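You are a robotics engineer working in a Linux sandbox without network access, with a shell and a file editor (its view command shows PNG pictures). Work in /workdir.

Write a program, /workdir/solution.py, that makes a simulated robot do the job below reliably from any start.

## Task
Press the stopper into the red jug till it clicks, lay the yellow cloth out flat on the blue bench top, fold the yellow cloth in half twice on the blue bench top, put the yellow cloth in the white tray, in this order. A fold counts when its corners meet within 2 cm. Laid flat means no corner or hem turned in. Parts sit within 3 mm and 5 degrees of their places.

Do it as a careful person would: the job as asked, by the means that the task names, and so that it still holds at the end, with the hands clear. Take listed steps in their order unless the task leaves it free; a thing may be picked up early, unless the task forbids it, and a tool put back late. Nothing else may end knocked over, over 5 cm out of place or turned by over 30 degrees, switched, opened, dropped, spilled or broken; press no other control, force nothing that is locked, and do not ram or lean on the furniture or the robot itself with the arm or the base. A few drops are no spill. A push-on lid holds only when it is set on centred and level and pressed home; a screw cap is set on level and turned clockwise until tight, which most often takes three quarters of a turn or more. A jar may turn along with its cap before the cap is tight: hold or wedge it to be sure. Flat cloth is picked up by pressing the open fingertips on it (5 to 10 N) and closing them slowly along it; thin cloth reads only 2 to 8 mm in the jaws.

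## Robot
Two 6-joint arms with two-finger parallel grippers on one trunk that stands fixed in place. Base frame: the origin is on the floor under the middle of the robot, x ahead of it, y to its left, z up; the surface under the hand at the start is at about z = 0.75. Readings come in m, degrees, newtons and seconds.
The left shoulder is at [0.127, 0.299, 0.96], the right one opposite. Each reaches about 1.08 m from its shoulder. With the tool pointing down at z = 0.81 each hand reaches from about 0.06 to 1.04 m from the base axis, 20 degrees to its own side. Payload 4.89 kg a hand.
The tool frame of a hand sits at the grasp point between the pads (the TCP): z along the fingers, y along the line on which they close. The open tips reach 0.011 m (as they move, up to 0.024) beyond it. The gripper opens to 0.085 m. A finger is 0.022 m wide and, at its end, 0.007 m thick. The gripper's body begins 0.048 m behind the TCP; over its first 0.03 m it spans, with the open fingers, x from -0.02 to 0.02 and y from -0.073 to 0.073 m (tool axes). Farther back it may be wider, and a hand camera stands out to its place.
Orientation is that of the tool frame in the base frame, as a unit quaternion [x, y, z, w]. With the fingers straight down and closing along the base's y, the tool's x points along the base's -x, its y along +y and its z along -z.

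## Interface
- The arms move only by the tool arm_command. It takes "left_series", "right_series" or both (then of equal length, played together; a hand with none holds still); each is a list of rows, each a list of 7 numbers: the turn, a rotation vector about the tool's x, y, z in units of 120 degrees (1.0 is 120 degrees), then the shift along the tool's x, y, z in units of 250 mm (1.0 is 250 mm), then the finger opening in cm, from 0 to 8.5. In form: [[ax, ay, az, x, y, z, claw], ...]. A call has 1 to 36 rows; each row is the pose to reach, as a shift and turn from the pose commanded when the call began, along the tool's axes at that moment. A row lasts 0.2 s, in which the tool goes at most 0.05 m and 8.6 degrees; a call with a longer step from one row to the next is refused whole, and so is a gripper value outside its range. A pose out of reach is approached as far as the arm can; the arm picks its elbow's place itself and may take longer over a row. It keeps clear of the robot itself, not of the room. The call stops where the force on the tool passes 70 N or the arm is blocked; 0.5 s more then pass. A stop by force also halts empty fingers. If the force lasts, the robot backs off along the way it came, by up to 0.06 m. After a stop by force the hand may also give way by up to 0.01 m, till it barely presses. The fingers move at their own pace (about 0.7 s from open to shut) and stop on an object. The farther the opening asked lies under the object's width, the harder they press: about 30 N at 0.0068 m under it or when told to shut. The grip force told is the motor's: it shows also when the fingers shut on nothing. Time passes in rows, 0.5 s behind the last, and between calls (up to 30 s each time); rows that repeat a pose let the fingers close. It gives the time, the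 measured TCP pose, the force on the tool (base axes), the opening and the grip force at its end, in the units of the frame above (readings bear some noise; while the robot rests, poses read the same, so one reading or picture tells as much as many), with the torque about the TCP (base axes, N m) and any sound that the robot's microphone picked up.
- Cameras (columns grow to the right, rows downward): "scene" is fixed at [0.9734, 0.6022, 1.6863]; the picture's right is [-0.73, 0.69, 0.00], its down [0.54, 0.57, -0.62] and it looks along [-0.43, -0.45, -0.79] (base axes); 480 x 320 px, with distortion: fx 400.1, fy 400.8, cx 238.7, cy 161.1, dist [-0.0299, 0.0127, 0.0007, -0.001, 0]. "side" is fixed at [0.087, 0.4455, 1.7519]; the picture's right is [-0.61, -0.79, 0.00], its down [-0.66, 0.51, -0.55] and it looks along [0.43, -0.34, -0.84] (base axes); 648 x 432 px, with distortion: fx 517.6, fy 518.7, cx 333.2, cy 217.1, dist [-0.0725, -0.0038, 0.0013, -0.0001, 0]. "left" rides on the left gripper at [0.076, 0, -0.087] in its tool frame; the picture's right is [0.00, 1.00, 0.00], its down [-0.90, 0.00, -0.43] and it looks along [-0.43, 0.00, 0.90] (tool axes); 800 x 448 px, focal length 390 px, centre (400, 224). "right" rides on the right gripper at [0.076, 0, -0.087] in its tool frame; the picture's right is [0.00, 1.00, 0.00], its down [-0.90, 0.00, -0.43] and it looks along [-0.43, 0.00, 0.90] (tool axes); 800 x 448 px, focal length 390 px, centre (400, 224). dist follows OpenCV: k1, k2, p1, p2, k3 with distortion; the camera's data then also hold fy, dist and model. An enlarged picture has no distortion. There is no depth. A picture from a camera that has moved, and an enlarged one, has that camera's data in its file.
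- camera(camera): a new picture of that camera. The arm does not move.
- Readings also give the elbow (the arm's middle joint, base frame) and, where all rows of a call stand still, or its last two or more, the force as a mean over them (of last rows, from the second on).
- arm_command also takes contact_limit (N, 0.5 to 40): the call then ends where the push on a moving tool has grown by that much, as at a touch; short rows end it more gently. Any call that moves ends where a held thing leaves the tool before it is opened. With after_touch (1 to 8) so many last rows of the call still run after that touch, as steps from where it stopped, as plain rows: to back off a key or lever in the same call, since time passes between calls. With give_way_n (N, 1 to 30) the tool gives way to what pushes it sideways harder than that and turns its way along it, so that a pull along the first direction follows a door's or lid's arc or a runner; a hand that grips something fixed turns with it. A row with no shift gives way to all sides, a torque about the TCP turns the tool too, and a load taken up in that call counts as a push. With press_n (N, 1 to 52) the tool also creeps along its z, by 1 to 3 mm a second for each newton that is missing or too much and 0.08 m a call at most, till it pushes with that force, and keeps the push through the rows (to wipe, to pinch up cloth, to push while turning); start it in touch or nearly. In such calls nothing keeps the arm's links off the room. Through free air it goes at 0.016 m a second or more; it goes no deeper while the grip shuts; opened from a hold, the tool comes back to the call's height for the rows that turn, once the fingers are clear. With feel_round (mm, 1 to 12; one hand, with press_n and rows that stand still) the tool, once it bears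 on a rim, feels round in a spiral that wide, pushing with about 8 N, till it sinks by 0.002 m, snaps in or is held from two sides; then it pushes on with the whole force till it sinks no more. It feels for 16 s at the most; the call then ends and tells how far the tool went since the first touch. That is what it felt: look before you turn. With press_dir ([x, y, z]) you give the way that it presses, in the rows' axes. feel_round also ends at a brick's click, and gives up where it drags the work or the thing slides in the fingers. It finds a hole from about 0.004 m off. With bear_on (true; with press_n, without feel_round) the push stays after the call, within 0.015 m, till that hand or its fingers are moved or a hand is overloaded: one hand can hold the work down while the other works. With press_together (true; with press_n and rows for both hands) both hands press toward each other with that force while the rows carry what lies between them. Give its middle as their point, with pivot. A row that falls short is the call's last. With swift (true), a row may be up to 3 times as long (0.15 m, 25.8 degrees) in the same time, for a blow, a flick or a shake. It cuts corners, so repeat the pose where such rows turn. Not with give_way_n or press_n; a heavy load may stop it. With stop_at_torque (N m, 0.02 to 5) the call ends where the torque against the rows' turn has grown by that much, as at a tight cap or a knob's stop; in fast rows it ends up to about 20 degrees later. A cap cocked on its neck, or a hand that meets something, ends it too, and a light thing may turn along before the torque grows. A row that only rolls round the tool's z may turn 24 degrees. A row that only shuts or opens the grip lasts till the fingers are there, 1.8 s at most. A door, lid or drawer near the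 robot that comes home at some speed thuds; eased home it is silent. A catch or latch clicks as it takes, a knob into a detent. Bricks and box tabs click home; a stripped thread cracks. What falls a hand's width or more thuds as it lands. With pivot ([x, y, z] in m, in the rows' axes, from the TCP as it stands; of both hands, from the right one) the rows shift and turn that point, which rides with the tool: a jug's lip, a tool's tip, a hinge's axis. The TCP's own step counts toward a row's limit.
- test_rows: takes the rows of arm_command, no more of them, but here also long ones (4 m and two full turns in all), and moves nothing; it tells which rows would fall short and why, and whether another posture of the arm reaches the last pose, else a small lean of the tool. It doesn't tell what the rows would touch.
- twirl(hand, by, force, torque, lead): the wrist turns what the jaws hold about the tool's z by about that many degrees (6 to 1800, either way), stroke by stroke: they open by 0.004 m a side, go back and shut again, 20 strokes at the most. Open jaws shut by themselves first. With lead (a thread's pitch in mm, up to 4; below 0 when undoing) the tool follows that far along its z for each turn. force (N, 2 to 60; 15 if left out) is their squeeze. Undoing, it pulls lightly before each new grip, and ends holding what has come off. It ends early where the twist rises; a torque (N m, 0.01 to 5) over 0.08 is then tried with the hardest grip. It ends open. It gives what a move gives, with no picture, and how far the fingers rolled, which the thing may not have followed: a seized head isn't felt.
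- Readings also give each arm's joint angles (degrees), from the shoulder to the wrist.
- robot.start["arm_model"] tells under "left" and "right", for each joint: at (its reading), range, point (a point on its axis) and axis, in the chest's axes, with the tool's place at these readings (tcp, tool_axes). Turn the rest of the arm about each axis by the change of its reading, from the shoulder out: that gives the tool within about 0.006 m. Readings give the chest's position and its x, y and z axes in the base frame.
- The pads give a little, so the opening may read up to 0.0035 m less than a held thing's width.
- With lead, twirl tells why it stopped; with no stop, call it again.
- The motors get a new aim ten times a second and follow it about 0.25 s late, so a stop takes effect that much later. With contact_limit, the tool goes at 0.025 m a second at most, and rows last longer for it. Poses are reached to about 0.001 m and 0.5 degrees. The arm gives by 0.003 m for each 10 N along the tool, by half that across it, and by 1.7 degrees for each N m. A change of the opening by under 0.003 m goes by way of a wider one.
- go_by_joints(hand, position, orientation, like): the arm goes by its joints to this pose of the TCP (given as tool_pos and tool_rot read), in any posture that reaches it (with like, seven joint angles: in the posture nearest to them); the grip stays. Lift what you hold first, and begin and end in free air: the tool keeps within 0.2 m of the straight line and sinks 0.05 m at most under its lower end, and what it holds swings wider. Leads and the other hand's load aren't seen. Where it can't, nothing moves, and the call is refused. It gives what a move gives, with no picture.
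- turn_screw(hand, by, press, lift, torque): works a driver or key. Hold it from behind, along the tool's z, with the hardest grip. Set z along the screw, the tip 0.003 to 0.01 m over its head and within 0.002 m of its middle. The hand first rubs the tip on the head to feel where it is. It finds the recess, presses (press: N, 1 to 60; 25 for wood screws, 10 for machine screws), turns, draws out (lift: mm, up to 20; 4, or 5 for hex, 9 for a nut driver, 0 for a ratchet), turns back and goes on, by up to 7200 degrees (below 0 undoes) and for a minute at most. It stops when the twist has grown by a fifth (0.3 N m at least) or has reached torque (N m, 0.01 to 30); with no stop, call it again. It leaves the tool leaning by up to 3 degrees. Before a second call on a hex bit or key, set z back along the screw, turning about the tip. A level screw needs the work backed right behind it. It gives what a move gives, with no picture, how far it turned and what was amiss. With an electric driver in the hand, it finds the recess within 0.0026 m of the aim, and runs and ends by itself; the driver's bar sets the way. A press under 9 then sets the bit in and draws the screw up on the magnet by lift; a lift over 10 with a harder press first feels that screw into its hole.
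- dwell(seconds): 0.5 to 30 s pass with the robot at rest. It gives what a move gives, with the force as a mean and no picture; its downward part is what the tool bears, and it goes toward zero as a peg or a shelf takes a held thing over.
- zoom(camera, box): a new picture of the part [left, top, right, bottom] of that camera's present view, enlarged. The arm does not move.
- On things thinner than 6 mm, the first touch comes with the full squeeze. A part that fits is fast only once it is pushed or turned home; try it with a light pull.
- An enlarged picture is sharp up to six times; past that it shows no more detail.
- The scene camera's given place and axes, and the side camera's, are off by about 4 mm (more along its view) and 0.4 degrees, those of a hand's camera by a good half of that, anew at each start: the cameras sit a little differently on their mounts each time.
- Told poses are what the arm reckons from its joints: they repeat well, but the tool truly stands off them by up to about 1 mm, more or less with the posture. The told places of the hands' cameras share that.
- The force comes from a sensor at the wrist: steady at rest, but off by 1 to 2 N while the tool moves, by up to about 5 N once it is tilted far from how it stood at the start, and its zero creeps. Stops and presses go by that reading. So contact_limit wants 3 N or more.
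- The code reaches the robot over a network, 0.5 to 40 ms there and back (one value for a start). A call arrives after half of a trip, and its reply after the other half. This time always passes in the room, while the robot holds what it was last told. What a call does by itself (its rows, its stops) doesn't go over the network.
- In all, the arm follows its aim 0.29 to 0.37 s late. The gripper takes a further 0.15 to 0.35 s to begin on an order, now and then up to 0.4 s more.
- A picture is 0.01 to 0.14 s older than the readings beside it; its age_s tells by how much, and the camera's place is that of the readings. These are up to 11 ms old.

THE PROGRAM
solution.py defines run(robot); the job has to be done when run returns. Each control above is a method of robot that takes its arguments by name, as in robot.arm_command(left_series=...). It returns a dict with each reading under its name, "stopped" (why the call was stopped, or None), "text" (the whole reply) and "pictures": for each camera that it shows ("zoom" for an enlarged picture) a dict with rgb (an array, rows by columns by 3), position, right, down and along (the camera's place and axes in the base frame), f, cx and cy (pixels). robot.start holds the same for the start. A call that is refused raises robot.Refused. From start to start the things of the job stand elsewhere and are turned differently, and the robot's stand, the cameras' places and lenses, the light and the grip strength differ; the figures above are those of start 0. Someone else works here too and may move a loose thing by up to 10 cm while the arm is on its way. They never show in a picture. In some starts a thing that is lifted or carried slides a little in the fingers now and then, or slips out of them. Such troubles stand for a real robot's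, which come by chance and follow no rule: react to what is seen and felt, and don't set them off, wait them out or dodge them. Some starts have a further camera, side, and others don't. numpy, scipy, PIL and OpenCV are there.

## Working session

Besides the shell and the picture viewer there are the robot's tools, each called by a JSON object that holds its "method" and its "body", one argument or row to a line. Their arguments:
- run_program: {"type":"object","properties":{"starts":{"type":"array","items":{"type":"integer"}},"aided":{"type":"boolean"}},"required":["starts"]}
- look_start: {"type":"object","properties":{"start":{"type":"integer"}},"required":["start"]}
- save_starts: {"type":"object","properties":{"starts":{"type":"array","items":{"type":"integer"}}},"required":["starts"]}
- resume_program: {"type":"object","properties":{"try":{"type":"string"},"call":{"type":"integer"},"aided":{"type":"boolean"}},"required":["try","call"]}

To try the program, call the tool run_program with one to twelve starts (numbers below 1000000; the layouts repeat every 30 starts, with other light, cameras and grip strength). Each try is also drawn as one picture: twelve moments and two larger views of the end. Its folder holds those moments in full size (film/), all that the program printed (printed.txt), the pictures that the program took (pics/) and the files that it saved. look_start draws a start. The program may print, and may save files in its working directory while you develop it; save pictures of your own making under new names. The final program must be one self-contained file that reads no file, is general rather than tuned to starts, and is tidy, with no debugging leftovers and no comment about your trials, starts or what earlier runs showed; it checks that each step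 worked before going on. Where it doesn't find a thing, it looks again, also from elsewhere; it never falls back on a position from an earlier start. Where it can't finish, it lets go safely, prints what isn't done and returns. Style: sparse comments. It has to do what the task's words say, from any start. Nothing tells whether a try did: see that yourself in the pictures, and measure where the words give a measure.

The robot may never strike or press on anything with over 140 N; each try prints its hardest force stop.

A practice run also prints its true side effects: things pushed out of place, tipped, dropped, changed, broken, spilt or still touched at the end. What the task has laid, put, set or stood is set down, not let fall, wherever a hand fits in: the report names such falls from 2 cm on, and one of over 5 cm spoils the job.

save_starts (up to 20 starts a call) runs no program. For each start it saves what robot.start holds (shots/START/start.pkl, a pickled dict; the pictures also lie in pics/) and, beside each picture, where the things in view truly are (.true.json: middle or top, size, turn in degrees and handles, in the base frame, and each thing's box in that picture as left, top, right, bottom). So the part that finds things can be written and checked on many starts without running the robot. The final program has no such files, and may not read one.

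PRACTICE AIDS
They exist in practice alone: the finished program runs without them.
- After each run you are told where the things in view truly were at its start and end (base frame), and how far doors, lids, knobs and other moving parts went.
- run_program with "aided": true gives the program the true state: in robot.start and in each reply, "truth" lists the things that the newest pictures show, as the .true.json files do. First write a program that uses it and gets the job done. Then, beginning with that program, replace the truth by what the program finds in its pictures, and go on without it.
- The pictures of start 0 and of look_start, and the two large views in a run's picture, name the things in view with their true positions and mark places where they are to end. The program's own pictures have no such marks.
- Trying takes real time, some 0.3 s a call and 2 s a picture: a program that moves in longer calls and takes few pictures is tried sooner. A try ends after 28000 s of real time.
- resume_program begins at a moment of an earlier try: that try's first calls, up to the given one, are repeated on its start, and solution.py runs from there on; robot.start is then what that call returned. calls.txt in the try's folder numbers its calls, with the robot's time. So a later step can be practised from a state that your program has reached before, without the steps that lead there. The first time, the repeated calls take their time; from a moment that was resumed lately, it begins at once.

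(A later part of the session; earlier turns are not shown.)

```bash
cd /workdir && cat src/shape.py src/arm.py src/body.py
```

```text
SIDE = 0.335
CELL = 0.028


Side = namedtuple("Side", "start middle out length ragged missing")


class Outline:
    """The cloth's outline on the bench, counter-clockwise in steps of 2 mm."""

    STEP = 0.002

    def __init__(self, cams, middle, half, bench, res=0.001, z=BENCH_Z + 0.002):
        m = self.map = Map(cams, middle, half, res, z)
        field = m.seen & inside(m.xy, bench, -0.03)
        core = largest(opened((m.yellow > 0.3) & field, int(0.005 / res) | 1))
        near = cv2.distanceTransform((~core).astype(np.uint8), cv2.DIST_L2, 3) * res < 0.014
        warm = (m.rgb[..., 0] - m.rgb[..., 2]) / (m.light + 8) > 0.17
        jug = opened((m.red > 0.45) & (m.yellow < 0.1), int(0.013 / res) | 1)
        warm &= ~ndimage.binary_dilation(jug, iterations=int(0.003 / res)) & inside(m.xy, bench, 0.004)
        self.mask = ndimage.binary_fill_holes(largest(opened(core | (warm & near & field), 3)))
        self.area = self.mask.sum() * res ** 2
        self.found = self.area > 0.0015
        if not self.found:
            return
        rim = max(cv2.findContours(self.mask.astype(np.uint8), cv2.RETR_EXTERNAL, cv2.CHAIN_APPROX_NONE)[0], key=len)[:, 0, ::-1]
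        if cv2.contourArea(np.ascontiguousarray(rim), True) < 0:
            rim = rim[::-1]
        line = ndimage.gaussian_filter1d(m.place(rim), 1.5, axis=0, mode="wrap")
        run = np.r_[0, np.cumsum(norm(np.diff(line, axis=0)))]
        marks = np.arange(0, run[-1], self.STEP)
        self.points = np.stack([np.interp(marks, run, line[:, k]) for k in (0, 1)], 1)
        hidden = cv2.distanceTransform(np.pad(m.seen, 1).astype(np.uint8), cv2.DIST_L2, 3)[1:-1, 1:-1] * res
        self.cut = ndimage.map_coordinates(hidden, m.cell(self.points).T, order=0) < 0.004
        self.whole = not self.cut.any()
        self.middle = m.xy[self.mask].mean(0)

    def arms(self, length):
        k = int(round(length / self.STEP))
        return np.roll(self.points, -k, 0) - self.points, np.roll(self.points, k, 0) - self.points

    def angle(self, length):
        a, b = self.arms(length)
        return np.degrees(np.arctan2(a[:, 0] * b[:, 1] - a[:, 1] * b[:, 0], (a * b).sum(1))) % 360

    def inward(self, i, length=0.024):
        a, _ = self.arms(length)
        return turned(unit(a[i]), self.angle(length)[i] / 2)

    def covers(self, xy):
        return ndimage.map_coordinates(self.mask.astype(np.uint8), self.map.cell(np.atleast_2d(xy)).T, order=0) > 0

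    def stretch(self, i, first, last):
        return self.points[np.arange(i + first, i + last, 1 if last > first else -1) % len(self.points)]

    def tips(self):
        """Indices of the convex corners."""
        sharp = (self.angle(0.012) + self.angle(0.024)) / 2
        peak = (sharp == ndimage.minimum_filter1d(sharp, 17, mode="wrap")) & (sharp < 150)
        return np.flatnonzero(peak & (ndimage.maximum_filter1d(self.cut, 9, mode="wrap") == 0))

    def hems(self, i, length=0.04):
        """Lines fitted to both sides of a tip: where they meet, their directions and how rough they are."""
        lines = []
        for sign in (1, -1):
            p = self.stretch(i, 3 * sign, int(length / self.STEP) * sign)
            _, s, axes = np.linalg.svd(p - p.mean(0), full_matrices=False)
            lines.append((p.mean(0), axes[0] * np.sign(axes[0] @ (p[-1] - p[0])), s[1] / np.sqrt(len(p))))
        (p, a, ra), (q, b, rb) = lines
        t = np.linalg.lstsq(np.c_[a, -b], q - p, rcond=0.05)[0]
        return p + t[0] * a, a, b, max(ra, rb)

    def cornerness(self, i):
        """How much a tip looks like one of the cloth's own corners, 0 to 1."""
        meet, a, b, rough = self.hems(i, 0.026)
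        spread = bearing(b) - bearing(a)
        off = spread % 360 - 88
        blunt = norm(self.stretch(i, -4, 5) - meet).min()
        return float(np.exp(-(off / (16 if off > 0 else 30)) ** 2 - (max(blunt - 0.002, 0) / 0.002) ** 2 - (rough / 0.0012) ** 2))

    def grip(self, i, toward, corner=False):
        """Where to pinch by this point of the outline: across the hem that runs toward the other hand."""
        if corner or self.cornerness(i) > 0.3:
            meet, a, b, _ = self.hems(i, 0.045)
            hem, across = (a, turned(a, 90)) if a @ toward > b @ toward else (b, turned(b, -90))
            if norm(meet - self.points[i]) > 0.005:
                meet = self.points[i]
            return dict(edge=meet, hem=hem, axis=across, xy=meet + CELL * across + 0.014 * hem)
        return dict(edge=self.points[i], axis=self.inward(i), xy=self.points[i] + 0.03 * self.inward(i))

    def nearest(self, xy):
        return self.points[norm(self.points - xy).argmin()]

    def quad(self):
        """The four corners of the rectangle that the outline comes nearest to, each side fitted by itself."""
        box = cv2.boxPoints(cv2.minAreaRect(self.points.astype(np.float32))).astype(float)
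        if cv2.contourArea(box.astype(np.float32), True) < 0:
            box = box[::-1]
        ends = [norm(self.points - c).argmin() for c in box]
        lines = []
        for i, j in zip(ends, np.roll(ends, -1)):
            n = max((j - i) % len(self.points), 8)
            p = self.stretch(i, n // 8, n - n // 8)
            vx, vy, x, y = cv2.fitLine(p.astype(np.float32), cv2.DIST_L1, 0, 1e-4, 1e-3).ravel()
            lines.append((np.array([x, y]), np.array([vx, vy])))
        corners = []
        for (p, a), (q, b) in zip(lines[-1:] + lines, lines):
            corners.append(p + a * np.linalg.lstsq(np.c_[a, -b], q - p, rcond=0.05)[0][0])
        return np.array(corners, float)

    def sides(self):
        """For each side of the quad: how far the outline strays from it, and how far it keeps from its first corner."""
        q, sides = self.quad(), []
        for a, b in zip(q, np.roll(q, -1, 0)):
            gaps = [norm(self.points - a - (b - a) * t).min() for t in np.linspace(0, 1, 21)]
            sides.append(Side(a, (a + b) / 2, turned(unit(b - a), -90), norm(b - a), max(gaps[2:-2]), gaps[0]))
        return sides

    def reach(self, xy, way):
        """How far the cloth goes on from this point."""
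        run = np.arange(0, 0.4, self.STEP)
        return run[self.covers(xy + run[:, None] * way).argmin()]


class Arm:
    """Joint model of one arm, for reach and clearance checks."""

    def __init__(self, start, hand):
        m = start["arm_model"][hand]
        chest, axes = np.array(start["chest position"]), np.array(start["chest axes"])
        self.keep = [i for i, r in enumerate(m["range"]) if r[1] > r[0]]
        self.at = np.radians(m["at"])[self.keep]
        self.range = np.radians(m["range"])[self.keep]
        self.point = np.array(m["point"])[self.keep] @ axes + chest
        self.axis = np.array([unit(a) for a in np.array(m["axis"])[self.keep] @ axes])
        self.tcp = np.array(m["tcp"]) @ axes + chest
        self.tool = Rotation.from_quat(start[hand + "_tool_rot"]).as_matrix()
        self.cross = np.array([np.cross(np.eye(3), a) for a in self.axis])

    def forward(self, q):
        R, t = np.eye(3), np.zeros(3)
        points, axes = [], []
        for p, a, K, d in zip(self.point, self.axis, self.cross, q - self.at):
            points.append(R @ p + t)
            axes.append(R @ a)
            R = R @ (np.eye(3) + np.sin(d) * K + (1 - np.cos(d)) * K @ K)
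            t = points[-1] - R @ p
        return R @ self.tcp + t, R @ self.tool, np.array(points), np.array(axes)

    def solve(self, p, r, q):
        goal = r.as_matrix()
        for _ in range(40):
            tcp, R, points, axes = self.forward(q)
            err = np.r_[p - tcp, 0.3 * cv2.Rodrigues(goal @ R.T)[0].ravel()]
            if np.linalg.norm(err) < 5e-4:
                return q if q[2] > np.radians(14) and abs(np.sin(q[4])) > 0.25 else None
            J = np.vstack([np.cross(axes, tcp - points).T, 0.3 * axes.T])
            dq = J.T @ np.linalg.solve(J @ J.T + 1e-4 * np.eye(6), err)
            q = np.clip(q + dq * min(1, 0.4 / np.abs(dq).max()), self.range[:, 0], self.range[:, 1])
        return None

    def spheres(self, q, claw):
        """Rows of x, y, z and radius that cover the arm from the elbow down."""
        tcp, R, points, _ = self.forward(q)
        elbow, wrist1, wrist2 = points[2:5]
        hub = tcp - 0.242 * R[:, 2]
        balls = [(*(elbow + (wrist1 - elbow) * t), 0.045) for t in np.linspace(0, 1, 8)]
        balls += [(*elbow, 0.07), (*wrist1, 0.055), (*(wrist1 + wrist2) / 2, 0.045), (*wrist2, 0.048), (*hub, 0.048)]
        balls += [(*(tcp - d * R[:, 2]), 0.043) for d in (0.09, 0.13, 0.18)]
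        balls += [(*(tcp + R @ [0.076, 0, -0.087]), 0.032)]
        for side in (-1, 1):
            balls += [(*(tcp + R @ [0, side * (claw / 200 + out), z]), r)
                      for out, z, r in ((0.004, 0.01, 0.013), (0.014, -0.02, 0.018), (0.012, -0.05, 0.022))]
        return np.array(balls)


class Failed(Exception):
    pass


class Unsafe(Failed):
    pass


class Body:
    """Motion in the base frame. A pose is (position, (yaw, pitch, roll), claw in cm)."""

    def __init__(self, robot):
        self.robot = robot
        self.now = robot.start
        self.claw = {h: 8.5 for h in HANDS}
        self.arms = {h: Arm(robot.start, h) for h in HANDS}
        self.bench = None
        self.tray = None
        self.jug = None
        self.handle = None
        self.clicked = False

    def pos(self, hand):
        return np.array(self.now[hand + "_tool_pos"], float)

    def rot(self, hand):
        return Rotation.from_quat(self.now[hand + "_tool_rot"])

    def gap(self, hand):
        return float(self.now[hand + "_finger_gap"])

    def force(self, hand):
        return np.array(self.now[hand + "_contact_force"], float)

    def joints(self, hand):
        return np.radians(self.now[hand + "_joint angles"])[self.arms[hand].keep]

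    def attitude(self, hand):
        """Yaw, pitch and roll, with the yaw counted as the wrist has wound it."""
        a, q = angles(self.rot(hand)), np.degrees(self.joints(hand))
        wound = (q[0] - q[5]) * self.arms[hand].axis[0, 2]
        a[0] = wound + wrap(a[0] - wound)
        return a

    def solve(self, hand, p, a):
        a, q = np.r_[a, 0, 0][:3], self.joints(hand)
        q[5] = q[0] - np.radians(a[0]) * self.arms[hand].axis[0, 2]
        return self.arms[hand].solve(p, down(*a), q)

    def call(self, name, **args):
        reply = getattr(self.robot, name)(**args)
        if "left_tool_pos" in reply:
            self.now = reply
        self.clicked |= "snap" in reply["text"]
        return reply

    def look(self, camera):
        return Cam(self.call("camera", camera=camera)["pictures"][camera], self.claw.get(camera))

    def zoom(self, camera, box):
        return Cam(self.call("zoom", camera=camera, box=[int(round(b)) for b in box])["pictures"]["zoom"])

    def rows(self, hand, poses):
        p0, r0 = self.pos(hand), self.rot(hand).inv()
        return [[*((r0 * down(*a)).as_rotvec(degrees=True) / 120).tolist(), *(r0.apply(p - p0) / 0.25).tolist(), float(c)]
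                for p, a, c in poses]

    def play(self, tracks, **options):
        n = len(next(iter(tracks.values())))
        for i in range(0, n, 36):
            part = {h: t[i:i + 36] for h, t in tracks.items()}
            reply = self.call("arm_command", **{h + "_series": self.rows(h, t) for h, t in part.items()}, **options)
            for h, t in part.items():
                self.claw[h] = t[-1][2]
            if reply["stopped"]:
                break
        return reply

    def plan(self, legs, step=0.042, turn=7.5):
        """Cuts legs, each {hand: pose} with None for 'as it is', into rows."""
        state = {h: (self.pos(h), self.attitude(h), self.claw[h]) for h in HANDS if any(h in leg for leg in legs)}
        tracks = {h: [] for h in state}
        for leg in legs:
            goal, n = {}, leg.get("rows", 1)
            for h, old in state.items():
                p, a, c = (o if v is None else v for o, v in zip(old, tuple(leg.get(h, ())) + (None,) * 3))
                goal[h] = (np.array(p, float), np.r_[a, 0, 0][:3].astype(float), c)
                n = max(n, norm(goal[h][0] - old[0]) / leg.get("step", step), norm(goal[h][1] - old[1]) / turn)
            n = int(np.ceil(n))
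            for h, (p0, a0, c0) in state.items():
                p1, a1, c1 = goal[h]
                for t in np.arange(1, n + 1) / n:
                    tracks[h].append((p0 + (p1 - p0) * t, a0 + (a1 - a0) * t, c0 + (c1 - c0) * t if leg.get("ease") else c1))
                tracks[h] += [tracks[h][-1]] * leg.get("rest", 0)
            state = goal
        return tracks

    def room(self, balls, near=None):
        """The least gap between these spheres and the walls or the jug."""
        p, r = balls[:, :3], balls[:, 3]
        gaps = [1.0]
        if self.bench is not None:
            gaps += [(p[:, 1] - r - self.bench[0, 1]).min() + 0.01, (self.bench[1, 0] - p[:, 0] - r).min() - 0.02]
        if self.tray is not None and near != "tray":
            middle, half, turn = self.tray[:3]
            out = norm(np.maximum(np.abs(turned(p[:, :2] - middle, -turn)) - half, 0))
            gaps.append((np.hypot(out, np.maximum(p[:, 2] - TRAY_RIM, 0)) - r).min() - 0.004)
        if self.jug is not None and near != "jug":
            posts = [(self.jug, 0.037, JUG_TOP - 0.07), (self.jug, 0.028, JUG_TOP - 0.025)]
            if self.handle is None:
                posts += [(self.jug, 0.065, JUG_TOP - 0.065)]
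            else:
                posts += [(self.jug + d * heading(self.handle), 0.016, JUG_TOP - 0.03) for d in (0.047, -0.03)]
            for xy, radius, top in posts:
                gaps.append((np.hypot(norm(p[:, :2] - xy), np.maximum(p[:, 2] - top, 0)) - radius - r).min())
        return min(gaps)

    def safe(self, tracks, near=None, margin=0.006):
        """Whether all rows are in reach and clear of the walls, the jug and the other arm."""
        q = {h: self.joints(h) for h in HANDS}
        balls = {h: self.arms[h].spheres(q[h], self.claw[h]) for h in HANDS}

        def gap():
            a, b = balls.values()
            between = (norm(a[:, None, :3] - b[None, :, :3]) - a[:, None, 3] - b[None, :, 3]).min()
            return min(between - 0.01, *(self.room(balls[h], near) for h in tracks))

        least = min(margin, gap() - 0.002)
        for row in zip(*tracks.values()):
            for h, (p, a, claw) in zip(tracks, row):
                q[h] = self.arms[h].solve(p, down(*a), q[h])
                if q[h] is None:
                    self.why = ("reach", h, p, a)
                    return False
                balls[h] = self.arms[h].spheres(q[h], claw)
            if gap() < least:
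                self.why = ("gap", gap(), [self.room(balls[h], near) for h in tracks], row)
                return False
        return True

    def go(self, *legs, step=0.042, turn=7.5, near=None, **options):
        tracks = self.plan(legs, step, turn)
        if not self.safe(tracks, near):
            raise Unsafe("no clear way for the arm", self.why)
        return self.play(tracks, **options)

    def move(self, hand, p=None, a=None, claw=None, rows=1, rest=0, **options):
        return self.go({hand: (p, a, claw), "rows": rows, "rest": rest}, **options)

    def within_reach(self, hand, p, a):
        """The point, drawn toward the shoulder as far as the arm needs."""
        arm, p = self.arms[hand], np.array(p, float)
        for _ in range(30):
            q = self.solve(hand, p, a)
            if q is not None and q[2] > np.radians(20):
                break
            p[:2] += 0.012 * unit(arm.point[0, :2] - p[:2])
        return p

    def route(self, goals, then=(), floor=BENCH_Z + 0.11):
        """Legs that bring the hands to their goals over whatever stands between, or None."""
        for height in (floor, JUG_TOP + 0.05, JUG_TOP + 0.11):
            for turn_late in (False, True):
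                rise, cross = {}, {}
                for h, (p, a, claw) in goals.items():
                    here, now = self.pos(h), self.attitude(h)
                    a = now if a is None else a
                    if here[2] < height - 0.005 and (norm(here[:2] - p[:2]) > 0.02 or abs(now[0] - np.ravel(a)[0]) > 10):
                        rise[h] = (self.within_reach(h, at(here, height), now),)
                        cross[h] = (self.within_reach(h, at(p, max(height, p[2])), a), None if turn_late else a, claw)
                    elif here[2] >= height - 0.005:
                        cross[h] = (self.within_reach(h, at(p, max(height, p[2])), a), None if turn_late else a, claw)
                legs = [leg for leg in (rise, cross) if leg] + [dict(goals, rest=1)]
                if self.safe(self.plan(legs + list(then))):
                    return legs
        return None

    def travel(self, goals, **options):
        legs = self.route(goals, **options)
        if legs is None:
            raise Unsafe("no clear way for the arm", self.why)
        return self.go(*legs)
```

```bash
cd /workdir && cat src/jug.py src/cloth.py
```

```text
class Bench(Body):
    """Finds the things on the bench."""

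    def __init__(self, robot):
        super().__init__(robot)
        self.views = []
        self.lens_error = np.zeros(2)

    def aside(self, hand):
        y = 0.5 if hand == "left" else max(self.bench[0, 1] + 0.15, -0.48)
        return np.array([0.46, y, JUG_TOP + 0.11]), (0, 0, 0), 8.5

    def survey(self, ahead=0.64, left=0.0):
        goals = {"left": (np.array([ahead, 0.27 + left, 1.2]), (0, -22), None),
                 "right": (np.array([ahead, -0.14 + min(left, 0) / 2, 1.2]), (0, -22), 8.5)}
        self.travel({h: (self.within_reach(h, p, a), a, c) for h, (p, a, c) in goals.items()})
        self.views = [self.look(h) for h in HANDS]
        return self.views

    def search(self, find, what):
        """Looks from one place after another till find makes something of the pictures."""
        for place in (None, (0.64, 0), (0.52, 0.13), (0.76, 0.1), (0.52, -0.12), (0.76, -0.1)):
            try:
                views = self.views if place is None else self.survey(*place)
            except Unsafe:
                continue
            for cam in views:
                found = find(cam)
                if found is not None:
                    return found
        raise Failed(f"the {what} was not found")

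    def overview(self):
        first = [Cam(self.robot.start["pictures"][h], 8.5) for h in HANDS]
        self.bench = self.search(lambda cam: find_bench(first + self.views), "blue bench top")
        self.bench[1, 0] = max(self.bench[1, 0], self.bench[0, 0] + BENCH_DEPTH)

        def tray(cam):
            found = find_tray(cam, self.bench)
            return found if found is not None and found[1].min() > 0.08 else None

        self.tray = self.search(tray, "white tray")


class JugWork(Bench):
    HAND = "left"

    def __init__(self, robot):
        super().__init__(robot)
        self.stoppered = False
        self.home = None

    def free_yaw(self, xy, z, claw, prefer=0.0):
        """The yaw nearest to the preferred one that leaves the most room at this place."""
        arm, options = self.arms[self.HAND], []
        for yaw in np.arange(-135, 136, 15.0):
            q = self.solve(self.HAND, at(xy, z), yaw)
            if q is not None:
                options.append((min(self.room(arm.spheres(q, claw)), 0.035) - 0.00005 * abs(yaw - prefer), yaw))
        if not options:
            raise Failed("the stopper is out of reach")
        return max(options)[1]

    def seen_at(self, xy):
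        return xy - turned(self.lens_error, self.attitude(self.HAND)[0])

    def neck_from(self, xy, yaw):
        """Looks down on the jug: the picture and the neck's place in it. Notes whether the stopper sits there."""
        self.travel({self.HAND: (at(xy, JUG_TOP + 0.08), yaw, 8.5), "right": self.aside("right")})
        cam = self.look(self.HAND)
        mouth = find_mouth(cam, xy)
        knob, score = find_stopper(cam, xy, 0.13, JUG_TOP - STOPPER_H)
        self.stoppered = mouth is None and score > 0.8
        self.log("neck", mouth, knob, score)
        return cam, knob if self.stoppered else mouth

    def locate_jug(self):
        """Looks at the neck from two opposite sides, which also tells how the camera sits."""
        def red(cam):
            return max(filter(None, (find_red(c, self.bench) for c in self.views)), key=lambda f: f[1], default=None)

        for _ in range(4):
            guess = self.search(red, "red jug")[0]
            self.views, self.jug, self.handle = [], guess, None
            first, neck = self.neck_from(guess, -90)
            if neck is not None and norm(neck - guess) > 0.035:
                first, neck = self.neck_from(neck, -90)
            if neck is None:
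                continue
            second, again = self.neck_from(2 * neck - self.pos(self.HAND)[:2], 90)
            if again is not None and norm(again - neck) < 0.016:
                self.jug = (neck + again) / 2
                self.lens_error = turned((again - neck) / 2, -90)
                self.handle = find_handle([first, second], self.jug)
                return
        raise Failed("the jug's mouth was not found")

    def check_jug(self):
        """Ends above the jug, lined up with its handle, and sure of where it stands."""
        for _ in range(3):
            if self.handle is not None:
                neck = self.neck_from(self.jug, wrap(self.handle, 180))[1]
                if neck is not None and norm(self.seen_at(neck) - self.jug) < 0.008:
                    self.jug = self.seen_at(neck)
                    return
            self.views = []
            self.locate_jug()
        raise Failed("the jug was not found again")

    def stopper_in_view(self, cam):
        xy, score = find_stopper(cam, self.bench.mean(0), (self.bench[1] - self.bench[0]) / 2, bench=self.bench)
        return xy if score > 0.82 and (self.jug is None or norm(xy - self.jug) > 0.05) else None

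    def take_stopper(self, xy):
        hand, grip_z = self.HAND, BENCH_Z + STOPPER_H + 0.001
        for _ in range(6):
            if xy is None:
                self.views = []
                xy = self.search(self.stopper_in_view, "stopper")
            yaw = self.free_yaw(xy, grip_z, 7.5, self.attitude(hand)[0])
            self.travel({hand: (at(xy, BENCH_Z + 0.12), yaw, 7.5)})
            found, score = find_stopper(self.look(hand), xy, 0.12, bench=self.bench)
            if score < 0.8:
                xy = None
                continue
            moved, xy = norm(found - xy) > 0.02, self.seen_at(found)
            if moved:
                continue
            self.go({hand: (at(xy, grip_z + 0.04),)}, {hand: (at(xy, grip_z),), "step": 0.014})
            self.move(hand, claw=3.8)
            if abs(self.gap(hand) - 2 * STOPPER_R) < 0.005:
                return
            self.go({hand: (None, None, 7.5)}, {hand: (at(xy, BENCH_Z + 0.12),)})
        raise Failed("the stopper could not be picked up")

    def set_stopper(self):
        """Sets the held stopper into the mouth; False if it was lost on the way."""
        hand = self.HAND
        seat = self.pos(hand)[2] - BENCH_Z + MOUTH_Z - 0.004
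        self.move(hand, at(self.pos(hand), seat + 0.08))
        for _ in range(5):
            if self.gap(hand) > 2 * STOPPER_R - 0.006:
                self.move(hand, at(self.jug, seat + 0.08), rest=1, near="jug")
            if self.gap(hand) < 2 * STOPPER_R - 0.006:
                return False
            mouth = find_mouth(self.look(hand), self.jug)
            self.log("mouth", None if mouth is None else self.seen_at(mouth) - self.jug)
            if mouth is None:
                self.views = []
                self.jug, self.handle = self.search(lambda cam: find_red(cam, self.bench), "red jug")[0], None
                continue
            off, self.jug = norm(self.seen_at(mouth) - self.jug), self.seen_at(mouth)
            if off > 0.008:
                self.handle = None
            if off < 0.003:
                break
        else:
            raise Failed("the jug's mouth was not found")
        self.move(hand, at(self.jug, seat + 0.022), rest=1, near="jug")
        self.move(hand, at(self.jug, seat - 0.018), step=0.003, contact_limit=4, near="jug")
        self.log("touch", self.pos(hand)[2] - seat)
        if self.pos(hand)[2] > seat + 0.007:
            self.move(hand, rows=3, press_n=8, feel_round=4, near="jug")
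        self.move(hand, claw=6.5, near="jug")
        self.move(hand, at(self.jug, JUG_TOP + 0.08), near="jug")
        return True

    def push_stopper(self):
        """Presses on the stopper with the shut fingertips; True if it has clicked home."""
        hand = self.HAND
        self.move(hand, at(self.jug, JUG_TOP + 0.045), None, 0.0, rest=3, near="jug")
        self.move(hand, at(self.jug, JUG_TOP + 0.018), step=0.004, contact_limit=4, near="jug")
        if self.force(hand)[2] > 1 or self.now["stopped"]:
            self.move(hand, rows=5, press_n=25, near="jug")
        home = abs(self.pos(hand)[2] - JUG_TOP - 0.025) < 0.0015
        self.log("top", self.pos(hand)[2], self.clicked)
        self.move(hand, at(self.jug, JUG_TOP + 0.08), near="jug")
        return self.clicked or home

    def stopper_jug(self):
        xy = self.search(self.stopper_in_view, "stopper")
        self.locate_jug()
        for _ in range(5):
            if not self.stoppered:
                self.take_stopper(xy)
                xy, self.clicked = None, False
                self.set_stopper()
            self.check_jug()
            if self.stoppered and self.push_stopper():
                return
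        raise Failed("the stopper did not click home")

    def shift_jug(self, goal, handle=None):
        """Carries the jug just above the bench, along its front edge, till it is seen to stand at the goal."""
        hand, grip_z = self.HAND, BENCH_Z + 0.175
        for _ in range(5):
            self.check_jug()
            self.home = self.home or (self.jug, self.handle)
            turn = 0 if handle is None else wrap(handle - self.handle)
            if norm(self.jug - goal) < 0.015 and abs(turn) < 12:
                return
            lane = np.array([self.bench[0, 0] + 0.085, min(self.jug[1], goal[1])])
            lane[0] = min(lane[0], max(self.jug[0], goal[0]))
            way = [lane, goal] if abs(self.jug[1] - goal[1]) > 0.05 else [goal]
            yaw = self.attitude(hand)[0] + turn
            self.move(hand, at(self.jug, grip_z), None, 8.5, step=0.025, near="jug", rest=1)
            self.move(hand, claw=3.0, near="jug")
            self.go({hand: (at(self.jug, grip_z + 0.006),)}, *({hand: (at(xy, grip_z + 0.006), yaw)} for xy in way), step=0.024, near="jug")
            held = not self.now["stopped"] and self.gap(hand) > 0.04
            if held:
                self.move(hand, at(goal, grip_z - 0.004), step=0.003, contact_limit=4, near="jug")
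            self.log("jug down", held, self.pos(hand)[2] - grip_z)
            self.jug, self.handle = self.pos(hand)[:2], self.handle + turn if held else None
            self.go({hand: (None, None, 8.5)}, {hand: (at(self.jug, JUG_TOP + 0.08),)}, near="jug")
        raise Failed("the jug could not be moved")

    def park_jug(self):
        self.shift_jug(np.array([self.bench[0, 0] + 0.065, self.bench[1, 1] - 0.07]))

    def return_jug(self):
        if self.home:
            self.shift_jug(*self.home)


TOUCH_Z = BENCH_Z + 0.025
JAWS = 4.0
WIDE = 8.5
SIGN = {"left": 1, "right": -1}
AHEAD = np.array([1.0, 0.0])


def touch_z(jaws):
    """The height of the tool when fingertips this far apart rest on the bench."""
    return TOUCH_Z - 0.011 * (jaws / 8.5) ** 2


class ClothHands(JugWork):
    """Ways to see, pinch, hang and slide the cloth."""

    def __init__(self, robot):
        super().__init__(robot)
        self.cloth = None

    def choose_site(self):
        self.edge = self.bench[0, 0]
        self.tray_side = self.tray[0][1] + self.tray[1].max()
        self.site = np.array([max(self.edge + 0.045, 0.5) + SIDE / 2, max(self.tray_side + 0.26, -0.02)])

    def view(self, middle, hand="left", half=0.32, z=1.2):
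        other = HANDS[hand == "left"]
        p = self.within_reach(hand, at(middle + [-0.29 * (z - BENCH_Z), 0.02 * SIGN[hand]], z), 0)
        self.travel({hand: (p, (0, 0, 0), 8.5), other: self.aside(other)})
        cams = [self.look(hand)]
        shape = Outline(cams, middle, half, self.bench)
        for pitch in (16, -16):
            if not shape.found or ((shape.points[shape.cut, 0] - p[0] - 0.05) * pitch > 0).any():
                self.move(hand, p + [0.0016 * pitch, 0, 0.0017 * pitch], (0, pitch), rest=1)
                cams.append(self.look(hand))
                shape = Outline(cams, middle, half, self.bench)
        self.log("view", shape.area / SIDE ** 2, shape.found and (shape.whole, shape.middle))
        save(f"view{self.ncall:03d}", cams)
        return shape

    def see_cloth(self):
        def anywhere(cam):
            shape = Outline(cam, self.bench.mean(0), (self.bench[1] - self.bench[0]) / 2, self.bench, 0.002)
            return shape.middle if shape.area > 0.006 else None

        for again in (True, True, False):
            if self.cloth is None:
                self.cloth, self.views = self.search(anywhere, "yellow cloth"), []
            shape = self.view(self.cloth)
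            off = norm(shape.middle - self.cloth) if shape.found else 1
            self.cloth = shape.middle if shape.found else None
            if shape.found and (off < (0.09 if shape.whole else 0.03) or not again):
                return shape
        raise Failed("the yellow cloth was not found")

    def best_yaw(self, hand, axis, turn=0.0):
        """Of the yaws that close the fingers along this axis, the one that suits the wrist now and after the turn."""
        best = -35 * SIGN[hand]
        options = wrap(bearing(axis) - 90, 180) + np.array([-180, 0, 180])
        return min(options, key=lambda y: abs(y + turn - best) + 3 * max(abs(y - best) - 120, 0))

    def closer(self, hand, grip):
        """The grip, set right by a look from just above it; None if the cloth is not there."""
        cam = self.look(hand)
        save(f"hover{self.ncall:03d}{hand}", cam)
        shape = Outline(cam, grip["edge"], 0.08, self.bench, 0.0005)
        if not shape.found or norm(shape.nearest(grip["edge"]) - grip["edge"]) > 0.02:
            self.log("not there", hand)
            return None
        if "hem" in grip:
            tips = [i for i in shape.tips() if norm(shape.points[i] - grip["edge"]) < 0.015]
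            if tips:
                new = shape.grip(max(tips, key=shape.cornerness), grip["hem"], True)
                offset = -turned(self.lens_error, self.attitude(hand)[0]) * (hand == self.HAND)
                if norm(new["xy"] - grip["xy"]) < 0.015:
                    return dict(grip, xy=new["xy"] + offset)
        return grip

    def holding(self, hands):
        return [h for h in hands if self.gap(h) > 0.0009]

    def hover(self, grips, jaws=JAWS):
        return {h: (at(g["xy"], TOUCH_Z + 0.07), g["yaw"], jaws) for h, g in grips.items()}

    def lower(self, grips, jaws=JAWS):
        return [{h: (at(g["xy"], TOUCH_Z + 0.03),) for h, g in grips.items()},
                {"step": 0.012, **{h: (at(g["xy"], touch_z(jaws) + 0.007),) for h, g in grips.items()}}]

    def gather(self, grips, jaws, till, press):
        """Presses the open fingertips on the cloth and closes them along it."""
        settle = [{"rows": 4, **{h: () for h in grips}}]
        for claw in np.linspace(jaws, till, 2 if jaws - till <= JAWS else 5)[1:]:
            self.go(*settle, {"rows": 2, "ease": True, **{h: (None, None, claw) for h in grips}}, press_n=press)
            settle = []

    def pinch(self, grips, jaws=JAWS, press=9, least=0.0009, crease=None):
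        """Pinches the cloth up at these places; lets go again unless every hand has it."""
        self.travel(self.hover(grips, crease[0] if crease else jaws))
        fine = {h: self.closer(h, g) for h, g in grips.items()}
        if None in fine.values():
            return False
        grips = fine if self.safe(self.plan(self.lower(fine, jaws))) else grips
        if crease:
            self.go(*self.lower(grips, crease[0]))
            self.gather(grips, *crease, press)
            self.go({h: (self.pos(h) + 0.012 * UP,) for h in grips}, {h: (None, None, jaws) for h in grips}, self.lower(grips, jaws)[1])
        else:
            self.go(*self.lower(grips, jaws))
        self.gather(grips, jaws, 0, press)
        weak = []
        for less in (6, 3):
            if any(self.now[h + "_gripper_force"] < 5 for h in grips):
                weak.append([self.gap(h) for h in grips])
                self.go({h: (None, None, 0.55 if self.gap(h) < 0.004 and less < 6 else 0.0) for h in grips},
                        {"rows": 2, **{h: (None, None, 0.0) for h in grips}}, press_n=less)
        self.log("pinched", [(self.gap(h), self.now[h + "_gripper_force"]) for h in grips], weak)
        self.go({"step": 0.015, **{h: (self.pos(h) + 0.04 * UP,) for h in grips}})
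        self.log("lifted", [(self.gap(h), self.now[h + "_gripper_force"]) for h in grips], self.now["stopped"])
        if all(self.gap(h) > least for h in grips):
            return True
        self.go({"step": 0.015, **{h: (at(g["xy"], TOUCH_Z + 0.005),) for h, g in grips.items()}})
        self.release(grips)
        return False

    def release(self, hands, jaws=JAWS, near=None):
        self.go({h: (None, None, jaws) for h in hands}, near=near)
        self.go({"step": 0.02, **{h: (self.pos(h) - self.rot(h).apply([0, 0, 0.06]),) for h in hands}}, near=near)

    def carry(self, *legs, **options):
        """Goes on to the last leg's end also if the cloth slips from a hand on the way."""
        if self.go(*legs, **options)["stopped"]:
            self.log("stopped", self.now["stopped"])
            self.go(legs[-1], **options)

    def drape(self, grips, middle, along, way, drop, least=0.0, height=0.004):
        """Legs that hang the cloth between both hands, and a function for those that lay it down along the way."""
        line = grips["left"]["xy"] - grips["right"]["xy"]
        mid, turn = grips["right"]["xy"] + line / 2, wrap(bearing(along) - bearing(line))
        width = max(norm(line) - 0.005, least)
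        end = middle + way * (drop / 2 - 0.01)
        hang, top = end - way * (drop + 0.055), TOUCH_Z + drop + 0.028
        final = {h: g["yaw"] + turn + g.get("twist", 0) for h, g in grips.items()}
        pitch = 30 * np.clip((hang[0] + abs(along[0]) * width / 2 + 0.4 * (top - 1.1) - 0.7) / 0.15, 0, 1)
        rise = []
        for t in (0.25, 0.5, 0.75, 1):
            c, half = mid + (hang - mid) * t * t, turned(unit(line), turn * t) * width / 2
            z = TOUCH_Z + 0.04 + (top - TOUCH_Z - 0.04) * min(1, 1.4 * t)
            rise.append({h: (at(c + s * half, z), (grips[h]["yaw"] + (final[h] - grips[h]["yaw"]) * t, pitch * min(1, 1.6 * t)))
                         for h, s in SIGN.items()})

        def lay(width, shift=0.0):
            def both(xy, z, pitch):
                return {h: (at(xy + along * (s * width / 2 + shift), z), (final[h], pitch)) for h, s in SIGN.items()}

            last = 150 * max(end[0] - 0.84, 0)
            return [both(hang, top, pitch), both(end - 0.015 * way, TOUCH_Z + max(height, 0.025), last),
                    dict(both(end, TOUCH_Z + height, last), step=0.012)]

        return rise, lay, width

    def can_drape(self, grips, rise, legs, jaws=JAWS):
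        shut = {h: (None, None, 0.0) for h in grips}
        leave = {h: (legs[-1][h][0] + [0.01, 0, 0.07], None, JAWS) for h in grips}
        return self.route(self.hover(grips, jaws), self.lower(grips, jaws) + [shut] + rise + legs + [leave])

    def stretch(self, widest):
        """Draws the hands apart till the cloth is taut; how far apart they then are."""
        line = self.pos("left") - self.pos("right")
        extra = unit(line) * (widest - norm(line)) / 2
        legs = {h: (self.pos(h) + s * extra,) for h, s in SIGN.items()}
        if len(self.holding(HANDS)) == 2 and self.safe(self.plan([legs])):
            self.go(legs, step=0.005, contact_limit=3)
        self.log("taut", norm(self.pos("left") - self.pos("right")))
        return norm(self.pos("left") - self.pos("right"))

    def rub(self, strokes, jaws, press=4):
        """Presses the fingertips on the cloth and slides them through these strokes, each a list of {hand: (xy, yaw)}."""
        def pose(step, lift):
            return {h: (at(xy, lift[h] + touch_z(jaws[h])), yaw, jaws[h]) for h, (xy, yaw) in step.items()}

        first, last = strokes[0][0], strokes[-1][-1]
        level = {z: dict.fromkeys(first, z) for z in (0, 0.004, 0.05)}
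        sketch = [pose(step, level[0]) for stroke in strokes for step in stroke[::3] + stroke[-1:]]
        legs = self.route(pose(first, level[0.05]), sketch + [pose(last, level[0.05])])
        if legs is None:
            return False
        self.go(*legs)
        self.go(pose(first, level[0.004]), step=0.012)
        self.go({"rows": 4, **{h: () for h in first}}, press_n=press)
        for stroke in strokes:
            for i in range(0, len(stroke), 30):
                lift = {h: self.pos(h)[2] - touch_z(jaws[h]) for h in first}
                self.play(self.plan([pose(step, lift) for step in stroke[i:i + 30]]), press_n=press)
            self.log("rubbed", self.now["stopped"])
        self.go({h: (self.pos(h) + 0.05 * UP,) for h in first}, step=0.02)
        return True

    def slide(self, stations, radius):
        """Slides the cloth under both hands. A station is the point between them and the bearing from right to left."""
        strokes = []
        for (c0, a0), (c1, a1) in zip(stations, stations[1:]):
            n = int(np.ceil(max(abs(a1 - a0) / 4, norm(c1 - c0) / 0.012, 1)))
            path = [(c0 + (c1 - c0) * t, a0 + (a1 - a0) * t) for t in np.linspace(0, 1, n + 1)]
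            strokes.append([{h: (c + s * radius * heading(a), a - 90 - 90 * s) for h, s in SIGN.items()} for c, a in path])
        return self.rub(strokes, dict.fromkeys(HANDS, 6.0))
```

```bash
cd /workdir && cat src/flat.py src/fold.py
```

```text
class Spreading(ClothHands):
    """Gets the cloth flat: hangs it from its corners till it is roughly open, then tidies it on the bench."""

    def __init__(self, robot):
        super().__init__(robot)
        self.chance = np.random.default_rng(0)
        self.hints, self.trailing = [], None

    def trail(self, shape):
        """Lifts the cloth by one tip and draws it out along the bench."""
        rated = {i: -0.3 for i in np.flatnonzero(shape.angle(0.03) < 178)[::15]}
        rated.update({i: shape.cornerness(i) for i in shape.tips()})
        order = sorted(rated, key=lambda i: rated[i] + self.chance.uniform(0, 0.2), reverse=True)
        for i, hand in ((i, h) for i in order for h in HANDS):
            inward, side = shape.inward(i), SIGN[hand]
            grip = dict(edge=shape.points[i], xy=shape.points[i] + 0.033 * inward, yaw=self.best_yaw(hand, inward))
            end = self.within_reach(hand, at(self.site + [-0.02, -0.13 * side], TOUCH_Z + 0.06), 0)
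            start = self.within_reach(hand, at(end[:2] + [0, 0.45 if hand == "left" else -0.3], 1.19), 0)
            legs = [{hand: (self.within_reach(hand, at(grip["xy"], 1.1), grip["yaw"]),)}, {hand: (start, 0)},
                    {hand: (at(end, TOUCH_Z + 0.006),), "step": 0.03}]
            other = HANDS[hand == "left"]
            way = self.route({other: self.aside(other), **self.hover({hand: grip})}, self.lower({hand: grip}) + legs)
            if way:
                break
        else:
            return False
        self.log("trail", hand, grip["xy"], rated[i])
        self.go(*way)
        if not self.pinch({hand: grip}):
            return False
        self.carry(*legs)
        self.release([hand])
        self.hints, self.trailing, self.cloth = [(end[:2], rated[i])], np.array([0.0, side]), self.site
        return True

    def pairs(self, shape, doubt):
        """Pairs of outline points, the likeliest neighbouring corners first."""
        tips = shape.tips()
        rated = {i: -0.1 for i in np.flatnonzero(shape.angle(0.03) < 178)[::12] if not shape.cut[i]}
        rated.update({i: shape.cornerness(i) for i in tips})
        if len(tips):
            for xy, sure in self.hints:
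                i = min(tips, key=lambda i: norm(shape.points[i] - xy))
                if norm(shape.points[i] - xy) < 0.06:
                    rated[i] = 0.7 * max(rated[i], sure)
            if self.trailing is not None:
                i = max(tips, key=lambda i: shape.points[i] @ self.trailing)
                rated[i] = max(rated[i], 0.7)
        pairs = []
        luck = {i: self.chance.uniform(0, doubt) for i in rated}
        for i, j in ((i, j) for i in rated for j in rated if i < j):
            d = norm(shape.points[i] - shape.points[j])
            fresh = 0 if self.trailing is None else ((shape.points[i] + shape.points[j]) / 2 - shape.middle) @ self.trailing
            if 0.15 < d < 0.48:
                fit = 4 * max(SIDE - 0.02 - d, 0) + min(30 * max(d - SIDE - 0.02, 0), 1.5)
                pairs.append((rated[i] + rated[j] + rated[i] * rated[j] - fit + luck[i] + luck[j]
                              + fresh * (8 if shape.area > 0.7 * SIDE ** 2 else 2), i, j))
        return [(i, j, rated[i], rated[j]) if shape.points[i, 1] > shape.points[j, 1] else (j, i, rated[j], rated[i])
                for _, i, j in sorted(pairs, reverse=True)]

    def spread(self, shape, doubt):
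        """Hangs the cloth from two corners and lays it down so that the held hem is not turned over."""
        for i, j, *sure in self.pairs(shape, doubt)[:30]:
            line = unit(shape.points[i] - shape.points[j])
            grips = {"left": shape.grip(i, -line), "right": shape.grip(j, line)}
            turn = wrap(90 - bearing(grips["left"]["xy"] - grips["right"]["xy"]))
            lies = 0
            for h, g in grips.items():
                g["twist"] = wrap(-turn - bearing(g["axis"]), 180) * (1 if "hem" in g else 0.5)
                g["yaw"] = self.best_yaw(h, g["axis"], turn + g["twist"])
                lies += turned(g["axis"], turn)[0] * (2 if "hem" in g else 1)
            way = -AHEAD if lies > 0 else AHEAD
            rise, lay, width = self.drape(grips, self.site + 0.025 * way, heading(90), way, SIDE - CELL, 0.24, 0.03)
            if self.can_drape(grips, rise, lay(width)):
                break
        else:
            return False
        self.log("spread", way, shape.points[i], shape.points[j], np.round(sure, 2), ["hem" in g for g in grips.values()])
        if not self.pinch(grips):
            return False
        self.carry(*rise)
        taut = self.stretch(0.44) - 0.008
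        legs = lay(taut, max(0, self.tray_side + 0.08 + taut / 2 - self.site[1]))
        self.carry(*(legs if self.safe(self.plan(legs)) else lay(width)), step=0.03)
        self.hints = [(self.pos(h)[:2] + 0.03 * way, c) for h, c in zip(HANDS, sure)]
        self.trailing, self.cloth = -way, self.site
        self.log("laid", [(self.gap(h), self.now[h + "_gripper_force"]) for h in grips])
        self.release(HANDS)
        return True

    def smooth(self, shape, way, length=0.065):
        """Presses on the two corners that lie this way and slides the cloth along, which draws out what is tucked under behind."""
        side = max(shape.sides(), key=lambda s: s.out @ way)
        along = turned(side.out, 90) * np.sign(side.out[0])
        middle = side.middle - 0.045 * side.out
        radius = min(shape.reach(middle, along), shape.reach(middle, -along)) - 0.03
        self.log("smooth", side.out, radius)
        return radius > 0.07 and self.slide([(middle, bearing(along)), (middle + length * side.out, bearing(along))], radius)

    def swivel(self, shape, turn, goal):
        """Turns the cloth on the bench and brings its middle to the goal."""
        middle = shape.quad().mean(0)
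        for line in 90 - turn / 2 + np.array([0, 15, -15]):
            radius = min(shape.reach(middle, heading(line)), shape.reach(middle, -heading(line)), 0.18) - 0.035
            if radius > 0.07 and self.slide([(middle, line), (goal, line + turn)], radius):
                self.cloth = goal
                return True
        return False

    def comb(self, shape, side, over=0.1):
        """Slides this side out over the bench's front edge and back, so that what is tucked under it falls open."""
        along = turned(side.out, -90)
        middle, line = side.middle - (over + 0.05) * side.out, bearing(along)
        middle = middle + along * (shape.reach(middle, along) - shape.reach(middle, -along)) / 2
        radius = min(shape.reach(middle, along) - 0.035, 0.13)
        ready = np.array([self.edge + over + 0.09, self.site[1]])
        stations = [(middle, line), (ready, 90), (ready - [0.14, 0], 90), (ready + [0.035, 0], 90)]
        self.log("comb", side.out, radius)
        if radius > 0.07 and self.slide(stations, radius):
            self.cloth = ready + [0.035, 0]
            return True
        return False

    def sweep(self, corner, outward):
        """Skims a fingertip out over this corner, just above the cloth, to turn down what stands up."""
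        for hand in HANDS[::1 if corner[1] > self.site[1] else -1]:
            other, z = HANDS[hand == "left"], TOUCH_Z + 0.003
            start, end = corner - 0.085 * outward, corner + 0.015 * outward
            legs = [{hand: (at(start, z),), "step": 0.012}, {hand: (at(end, z),), "step": 0.01}, {hand: (at(end, z + 0.05),)}]
            way = self.route({hand: (at(start, z + 0.05), self.best_yaw(hand, outward), 0.0), other: self.aside(other)}, legs)
            if way:
                self.log("sweep", corner)
                self.go(*way)
                self.go(*legs)
                return

    def is_flat(self, shape):
        sides = shape.sides()
        self.log("flat?", *(f"{bearing(s.out):.0f}:{s.length * 1000:.0f}/{s.ragged * 1000:.0f}/{s.missing * 1000:.0f}" for s in sides))
        return shape.whole and all(s.length > SIDE - 0.015 and s.ragged < 0.009 and s.missing < 0.012 for s in sides)

    def tidy(self, shape):
        """Works on the worst side, one after another; the cloth's outline once it is flat, else None."""
        wound, combed, swept = 0.0, [], []
        if self.trailing is not None and self.trailing[0] and self.smooth(shape, self.trailing):
            shape = self.see_cloth()
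        for _ in range(12):
            if self.is_flat(shape):
                return shape
            if shape.area < 0.6 * SIDE ** 2:
                return None
            sides = shape.sides()

            def times(done, out):
                return sum(abs(wrap(bearing(out) - wound - d)) < 40 for d in done)

            def worth(k):
                s = sides[k]
                flaw = max(s.ragged, s.missing, sides[(k + 1) % 4].missing) + 0.5 * max(SIDE - 0.008 - sides[k - 1].length, 0)
                return flaw * 0.3 ** times(combed, s.out) * (1 - 0.001 * abs(wrap(180 - bearing(s.out))))

            bad = [(s.start, unit(s.out + sides[k - 1].out)) for k, s in enumerate(sides)
                   if s.missing > 0.012 and times(combed, s.out) + times(combed, sides[k - 1].out)]
            bad = [(corner, out) for corner, out in bad if not times(swept, out)]
            side = sides[max(range(4), key=worth)]
            turn = wrap(180 - bearing(side.out))
            if bad:
                swept.append(bearing(bad[0][1]) - wound)
                self.sweep(*bad[0])
            elif times(combed, side.out) > 1:
                return None
            elif abs(turn) > 40:
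                self.log("swivel", turn)
                turn = np.clip(turn, -90, 90)
                wound += turn * self.swivel(shape, turn, np.array([max(self.edge + 0.21, 0.6), self.site[1]]))
            else:
                combed.append(bearing(side.out) - wound)
                wound += turn * self.comb(shape, side)
            self.hints, self.trailing = [], None
            shape = self.see_cloth()
        return None

    def lay_flat(self, tries=25):
        best, doubt = 0, 0.1
        for _ in range(tries):
            try:
                shape = self.see_cloth()
                if shape.area > 0.68 * SIDE ** 2:
                    shape = self.tidy(shape)
                    if shape:
                        return shape
                    shape, best = self.see_cloth(), 0
                doubt = 0.1 if shape.area > best + 0.05 * SIDE ** 2 else min(doubt + 0.2, 0.9)
                best = max(0.95 * best, shape.area)
                heaped = shape.area < 0.4 * SIDE ** 2 and (self.trailing is None or doubt > 0.6 and self.trailing[0])
                if heaped and self.trail(shape) or self.spread(shape, doubt):
                    continue
                self.log("no spread")
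                if shape.area < 0.5 * SIDE ** 2 and doubt > 0.4:
                    self.trail(self.see_cloth())
            except Unsafe as e:
                self.log("UNSAFE", e)
                self.let_go()
        raise Failed("the cloth could not be laid flat")

    def let_go(self):
        """Lowers what the hands hold onto the bench and draws them back."""
        hands = [h for h in self.holding(HANDS) if self.claw[h] < 1]
        if hands:
            self.play(self.plan([{h: (at(self.pos(h), TOUCH_Z + 0.02), self.attitude(h)[0]) for h in hands}], 0.03), contact_limit=10)
        self.play(self.plan([{h: (None, None, max(self.claw[h], JAWS)) for h in HANDS},
                             {h: (at(self.pos(h), max(self.pos(h)[2], TOUCH_Z + 0.08)),) for h in HANDS}], 0.03))


V = dict(lead=0.12, finish=0.09, lean=35, dip=0.02)


class Folding(Spreading):
    def brushed(self, grips, swing, middle, way, length, floor=BENCH_Z):
        """Legs that hang the held spine, brush the free hems along till they trail together, and lay it about the middle."""
        centre = np.mean([g["xy"] for g in grips.values()], 0)
        lead, finish, lean, dip = V["lead"], V["finish"], V["lean"], V["dip"]

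        def pose(xy, z, part=1.0, lean=0):
            return {h: (at(xy + turned(g["xy"] - centre, swing * part) * 0.985, z), (g["yaw"] + swing * part, *(-lean * way)))
                    for h, g in grips.items()}

        end = middle + (finish - 0.03) * way
        touch, top = end - (0.01 + finish + lead) * way, BENCH_Z + length + 0.06
        rise = [pose(centre, top, 0)] + [pose(centre + (touch - centre) * t, top, t) for t in (0.33, 0.67, 1)]
        lay = [pose(touch + 0.01 * way, floor + length - dip + 0.005), pose(touch + (0.01 + lead) * way, floor + length - dip),
               pose(end - 0.4 * finish * way, floor + 0.095, lean=lean / 2),
               pose(end - 0.012 * way, floor + 0.06, lean=lean), dict(pose(end, floor + 0.039, lean=lean), step=0.012)]
        return rise, lay, {h: (p - down(*a).apply([0, 0, 0.06]), None, 2.5) for h, (p, a) in pose(end, floor + 0.039, lean=lean).items()}

    def across(self, shape, a, b, inset=0.016, skew=0.0):
        """Grips at both ends of a line across the cloth, the jaws closing square to it."""
        ends = dict(zip(HANDS, sorted([a, b], key=lambda p: -p[1])))
        line, grips = unit(ends["left"] - ends["right"]), {}
        for h, s in SIGN.items():
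            edge = shape.nearest(ends[h])
            grips[h] = dict(edge=edge, xy=ends[h] + line * ((edge - ends[h]) @ line - s * inset), yaw=bearing(line) - 90 - 90 * s + skew)
        return grips, bearing(line)

    def double(self, grips, line, jaws, length):
        way = V.get('way', -1) * AHEAD
        for middle in (np.array([max(self.edge + 0.125, V.get('x', 0.58)), self.site[1]]) + [x, y] for x in (0, -0.02) for y in (0, -0.04, 0.04)):
            rise, lay, leave = self.brushed(grips, wrap(90 - line), middle, way, length)
            if self.route(self.hover(grips, jaws), self.lower(grips, jaws) + [{h: (None, None, 0.0) for h in grips}] + rise + lay + [leave]):
                break
        else:
            self.log("no fold", self.why)
            return False
        self.log("fold", middle, grips, jaws)
        if not self.pinch(grips, jaws, crease=V.get("crease") if jaws > JAWS else None):
            return False
        self.carry(*rise, step=0.03)
        hung(self, "hang %s" % [self.gap(h) for h in HANDS])
        self.carry(*lay[:2], step=0.02)
        hung(self, "brush")
        self.carry(*lay[2:], step=0.025)
        hung(self, "down")
        self.release(HANDS, 2.5)
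        self.cloth, self.spine = middle, way
        return True

    def fold(self, shape, second, skew=0.0):
        """Pinches both ends of the middle line, lifts till the halves hang together and lays them down."""
        sides = shape.sides()
        k = min((0, 1), key=lambda k: -sides[k].length if second else abs(sides[k].out[0]))
        grips, line = self.across(shape, sides[k].middle, sides[k + 2].middle, skew=skew)
        return self.double(grips, line, WIDE if second else JAWS, 0.158 if second else 0.172)

    def turn_strip(self, shape, sense):
        """Turns the once folded cloth till its length points away from the robot."""
        side = max(shape.sides(), key=lambda s: s.length)
        line = wrap(bearing(side.out), 180) + 90 - 20 * sense
        goal = np.array([max(self.edge + 0.2, 0.6), self.site[1]])
        if self.slide([(shape.quad().mean(0), line), (goal, 90 + 52 * sense)], 0.12):
            self.cloth, self.spine = goal, turned(self.spine, 72 * sense)
            return True
        return False

    def spine_of(self, shape):
        return max(shape.sides(), key=lambda s: s.out @ self.spine)

    def spin(self, shape, way, goal, hand="right"):
        """Slides the folded cloth under one open hand till it lies at the goal with its spine this way."""
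        out, middle = self.spine_of(shape).out, shape.quad().mean(0)
        turn = wrap(bearing(way) - bearing(out))
        yaw = self.best_yaw(hand, turned(out, 90), turn)
        steps = np.linspace(0, 1, int(max(abs(turn) / 5, norm(goal - middle) / 0.014)) + 2)
        if not self.rub([[{hand: (middle + (goal - middle) * t, yaw + turn * t)} for t in steps]], {hand: WIDE}):
            return False
        self.cloth, self.spine = goal, way
        return True

    def stow(self, shape, hand="right"):
        """Pinches the spine and tows the folded cloth over the rim, its corners lying together all the way."""
        middle, _, turn = self.tray[:3]
        way, side = heading(turn - 90), self.spine_of(shape)
        grip = dict(edge=shape.nearest(side.middle), xy=side.middle - 0.008 * side.out, yaw=self.best_yaw(hand, side.out))
        if not self.pinch({hand: grip}, 4.5, 7):
            return False
        self.snap("pinched", 0.15); report(self, "pinched")
        yaw = grip["yaw"] + wrap(bearing(way) - bearing(side.out))
        legs = [{hand: (at(grip["xy"], BENCH_Z + 0.11),)}]
        legs += [{hand: (at(middle + d * way, BENCH_Z + z), yaw)} for d, z in V.get("tow", ((-0.06, 0.115), (0.04, 0.09), (0.068, 0.06), (0.076, 0.04)))]
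        for part in (legs[:2], legs[2:3], legs[3:]):
            self.carry(*part, step=0.02, near="tray")
            self.snap("tow", 0.15); report(self, "tow")
        self.release([hand], 2.5, "tray")
        self.cloth = middle
        return True


Job = Folding
```

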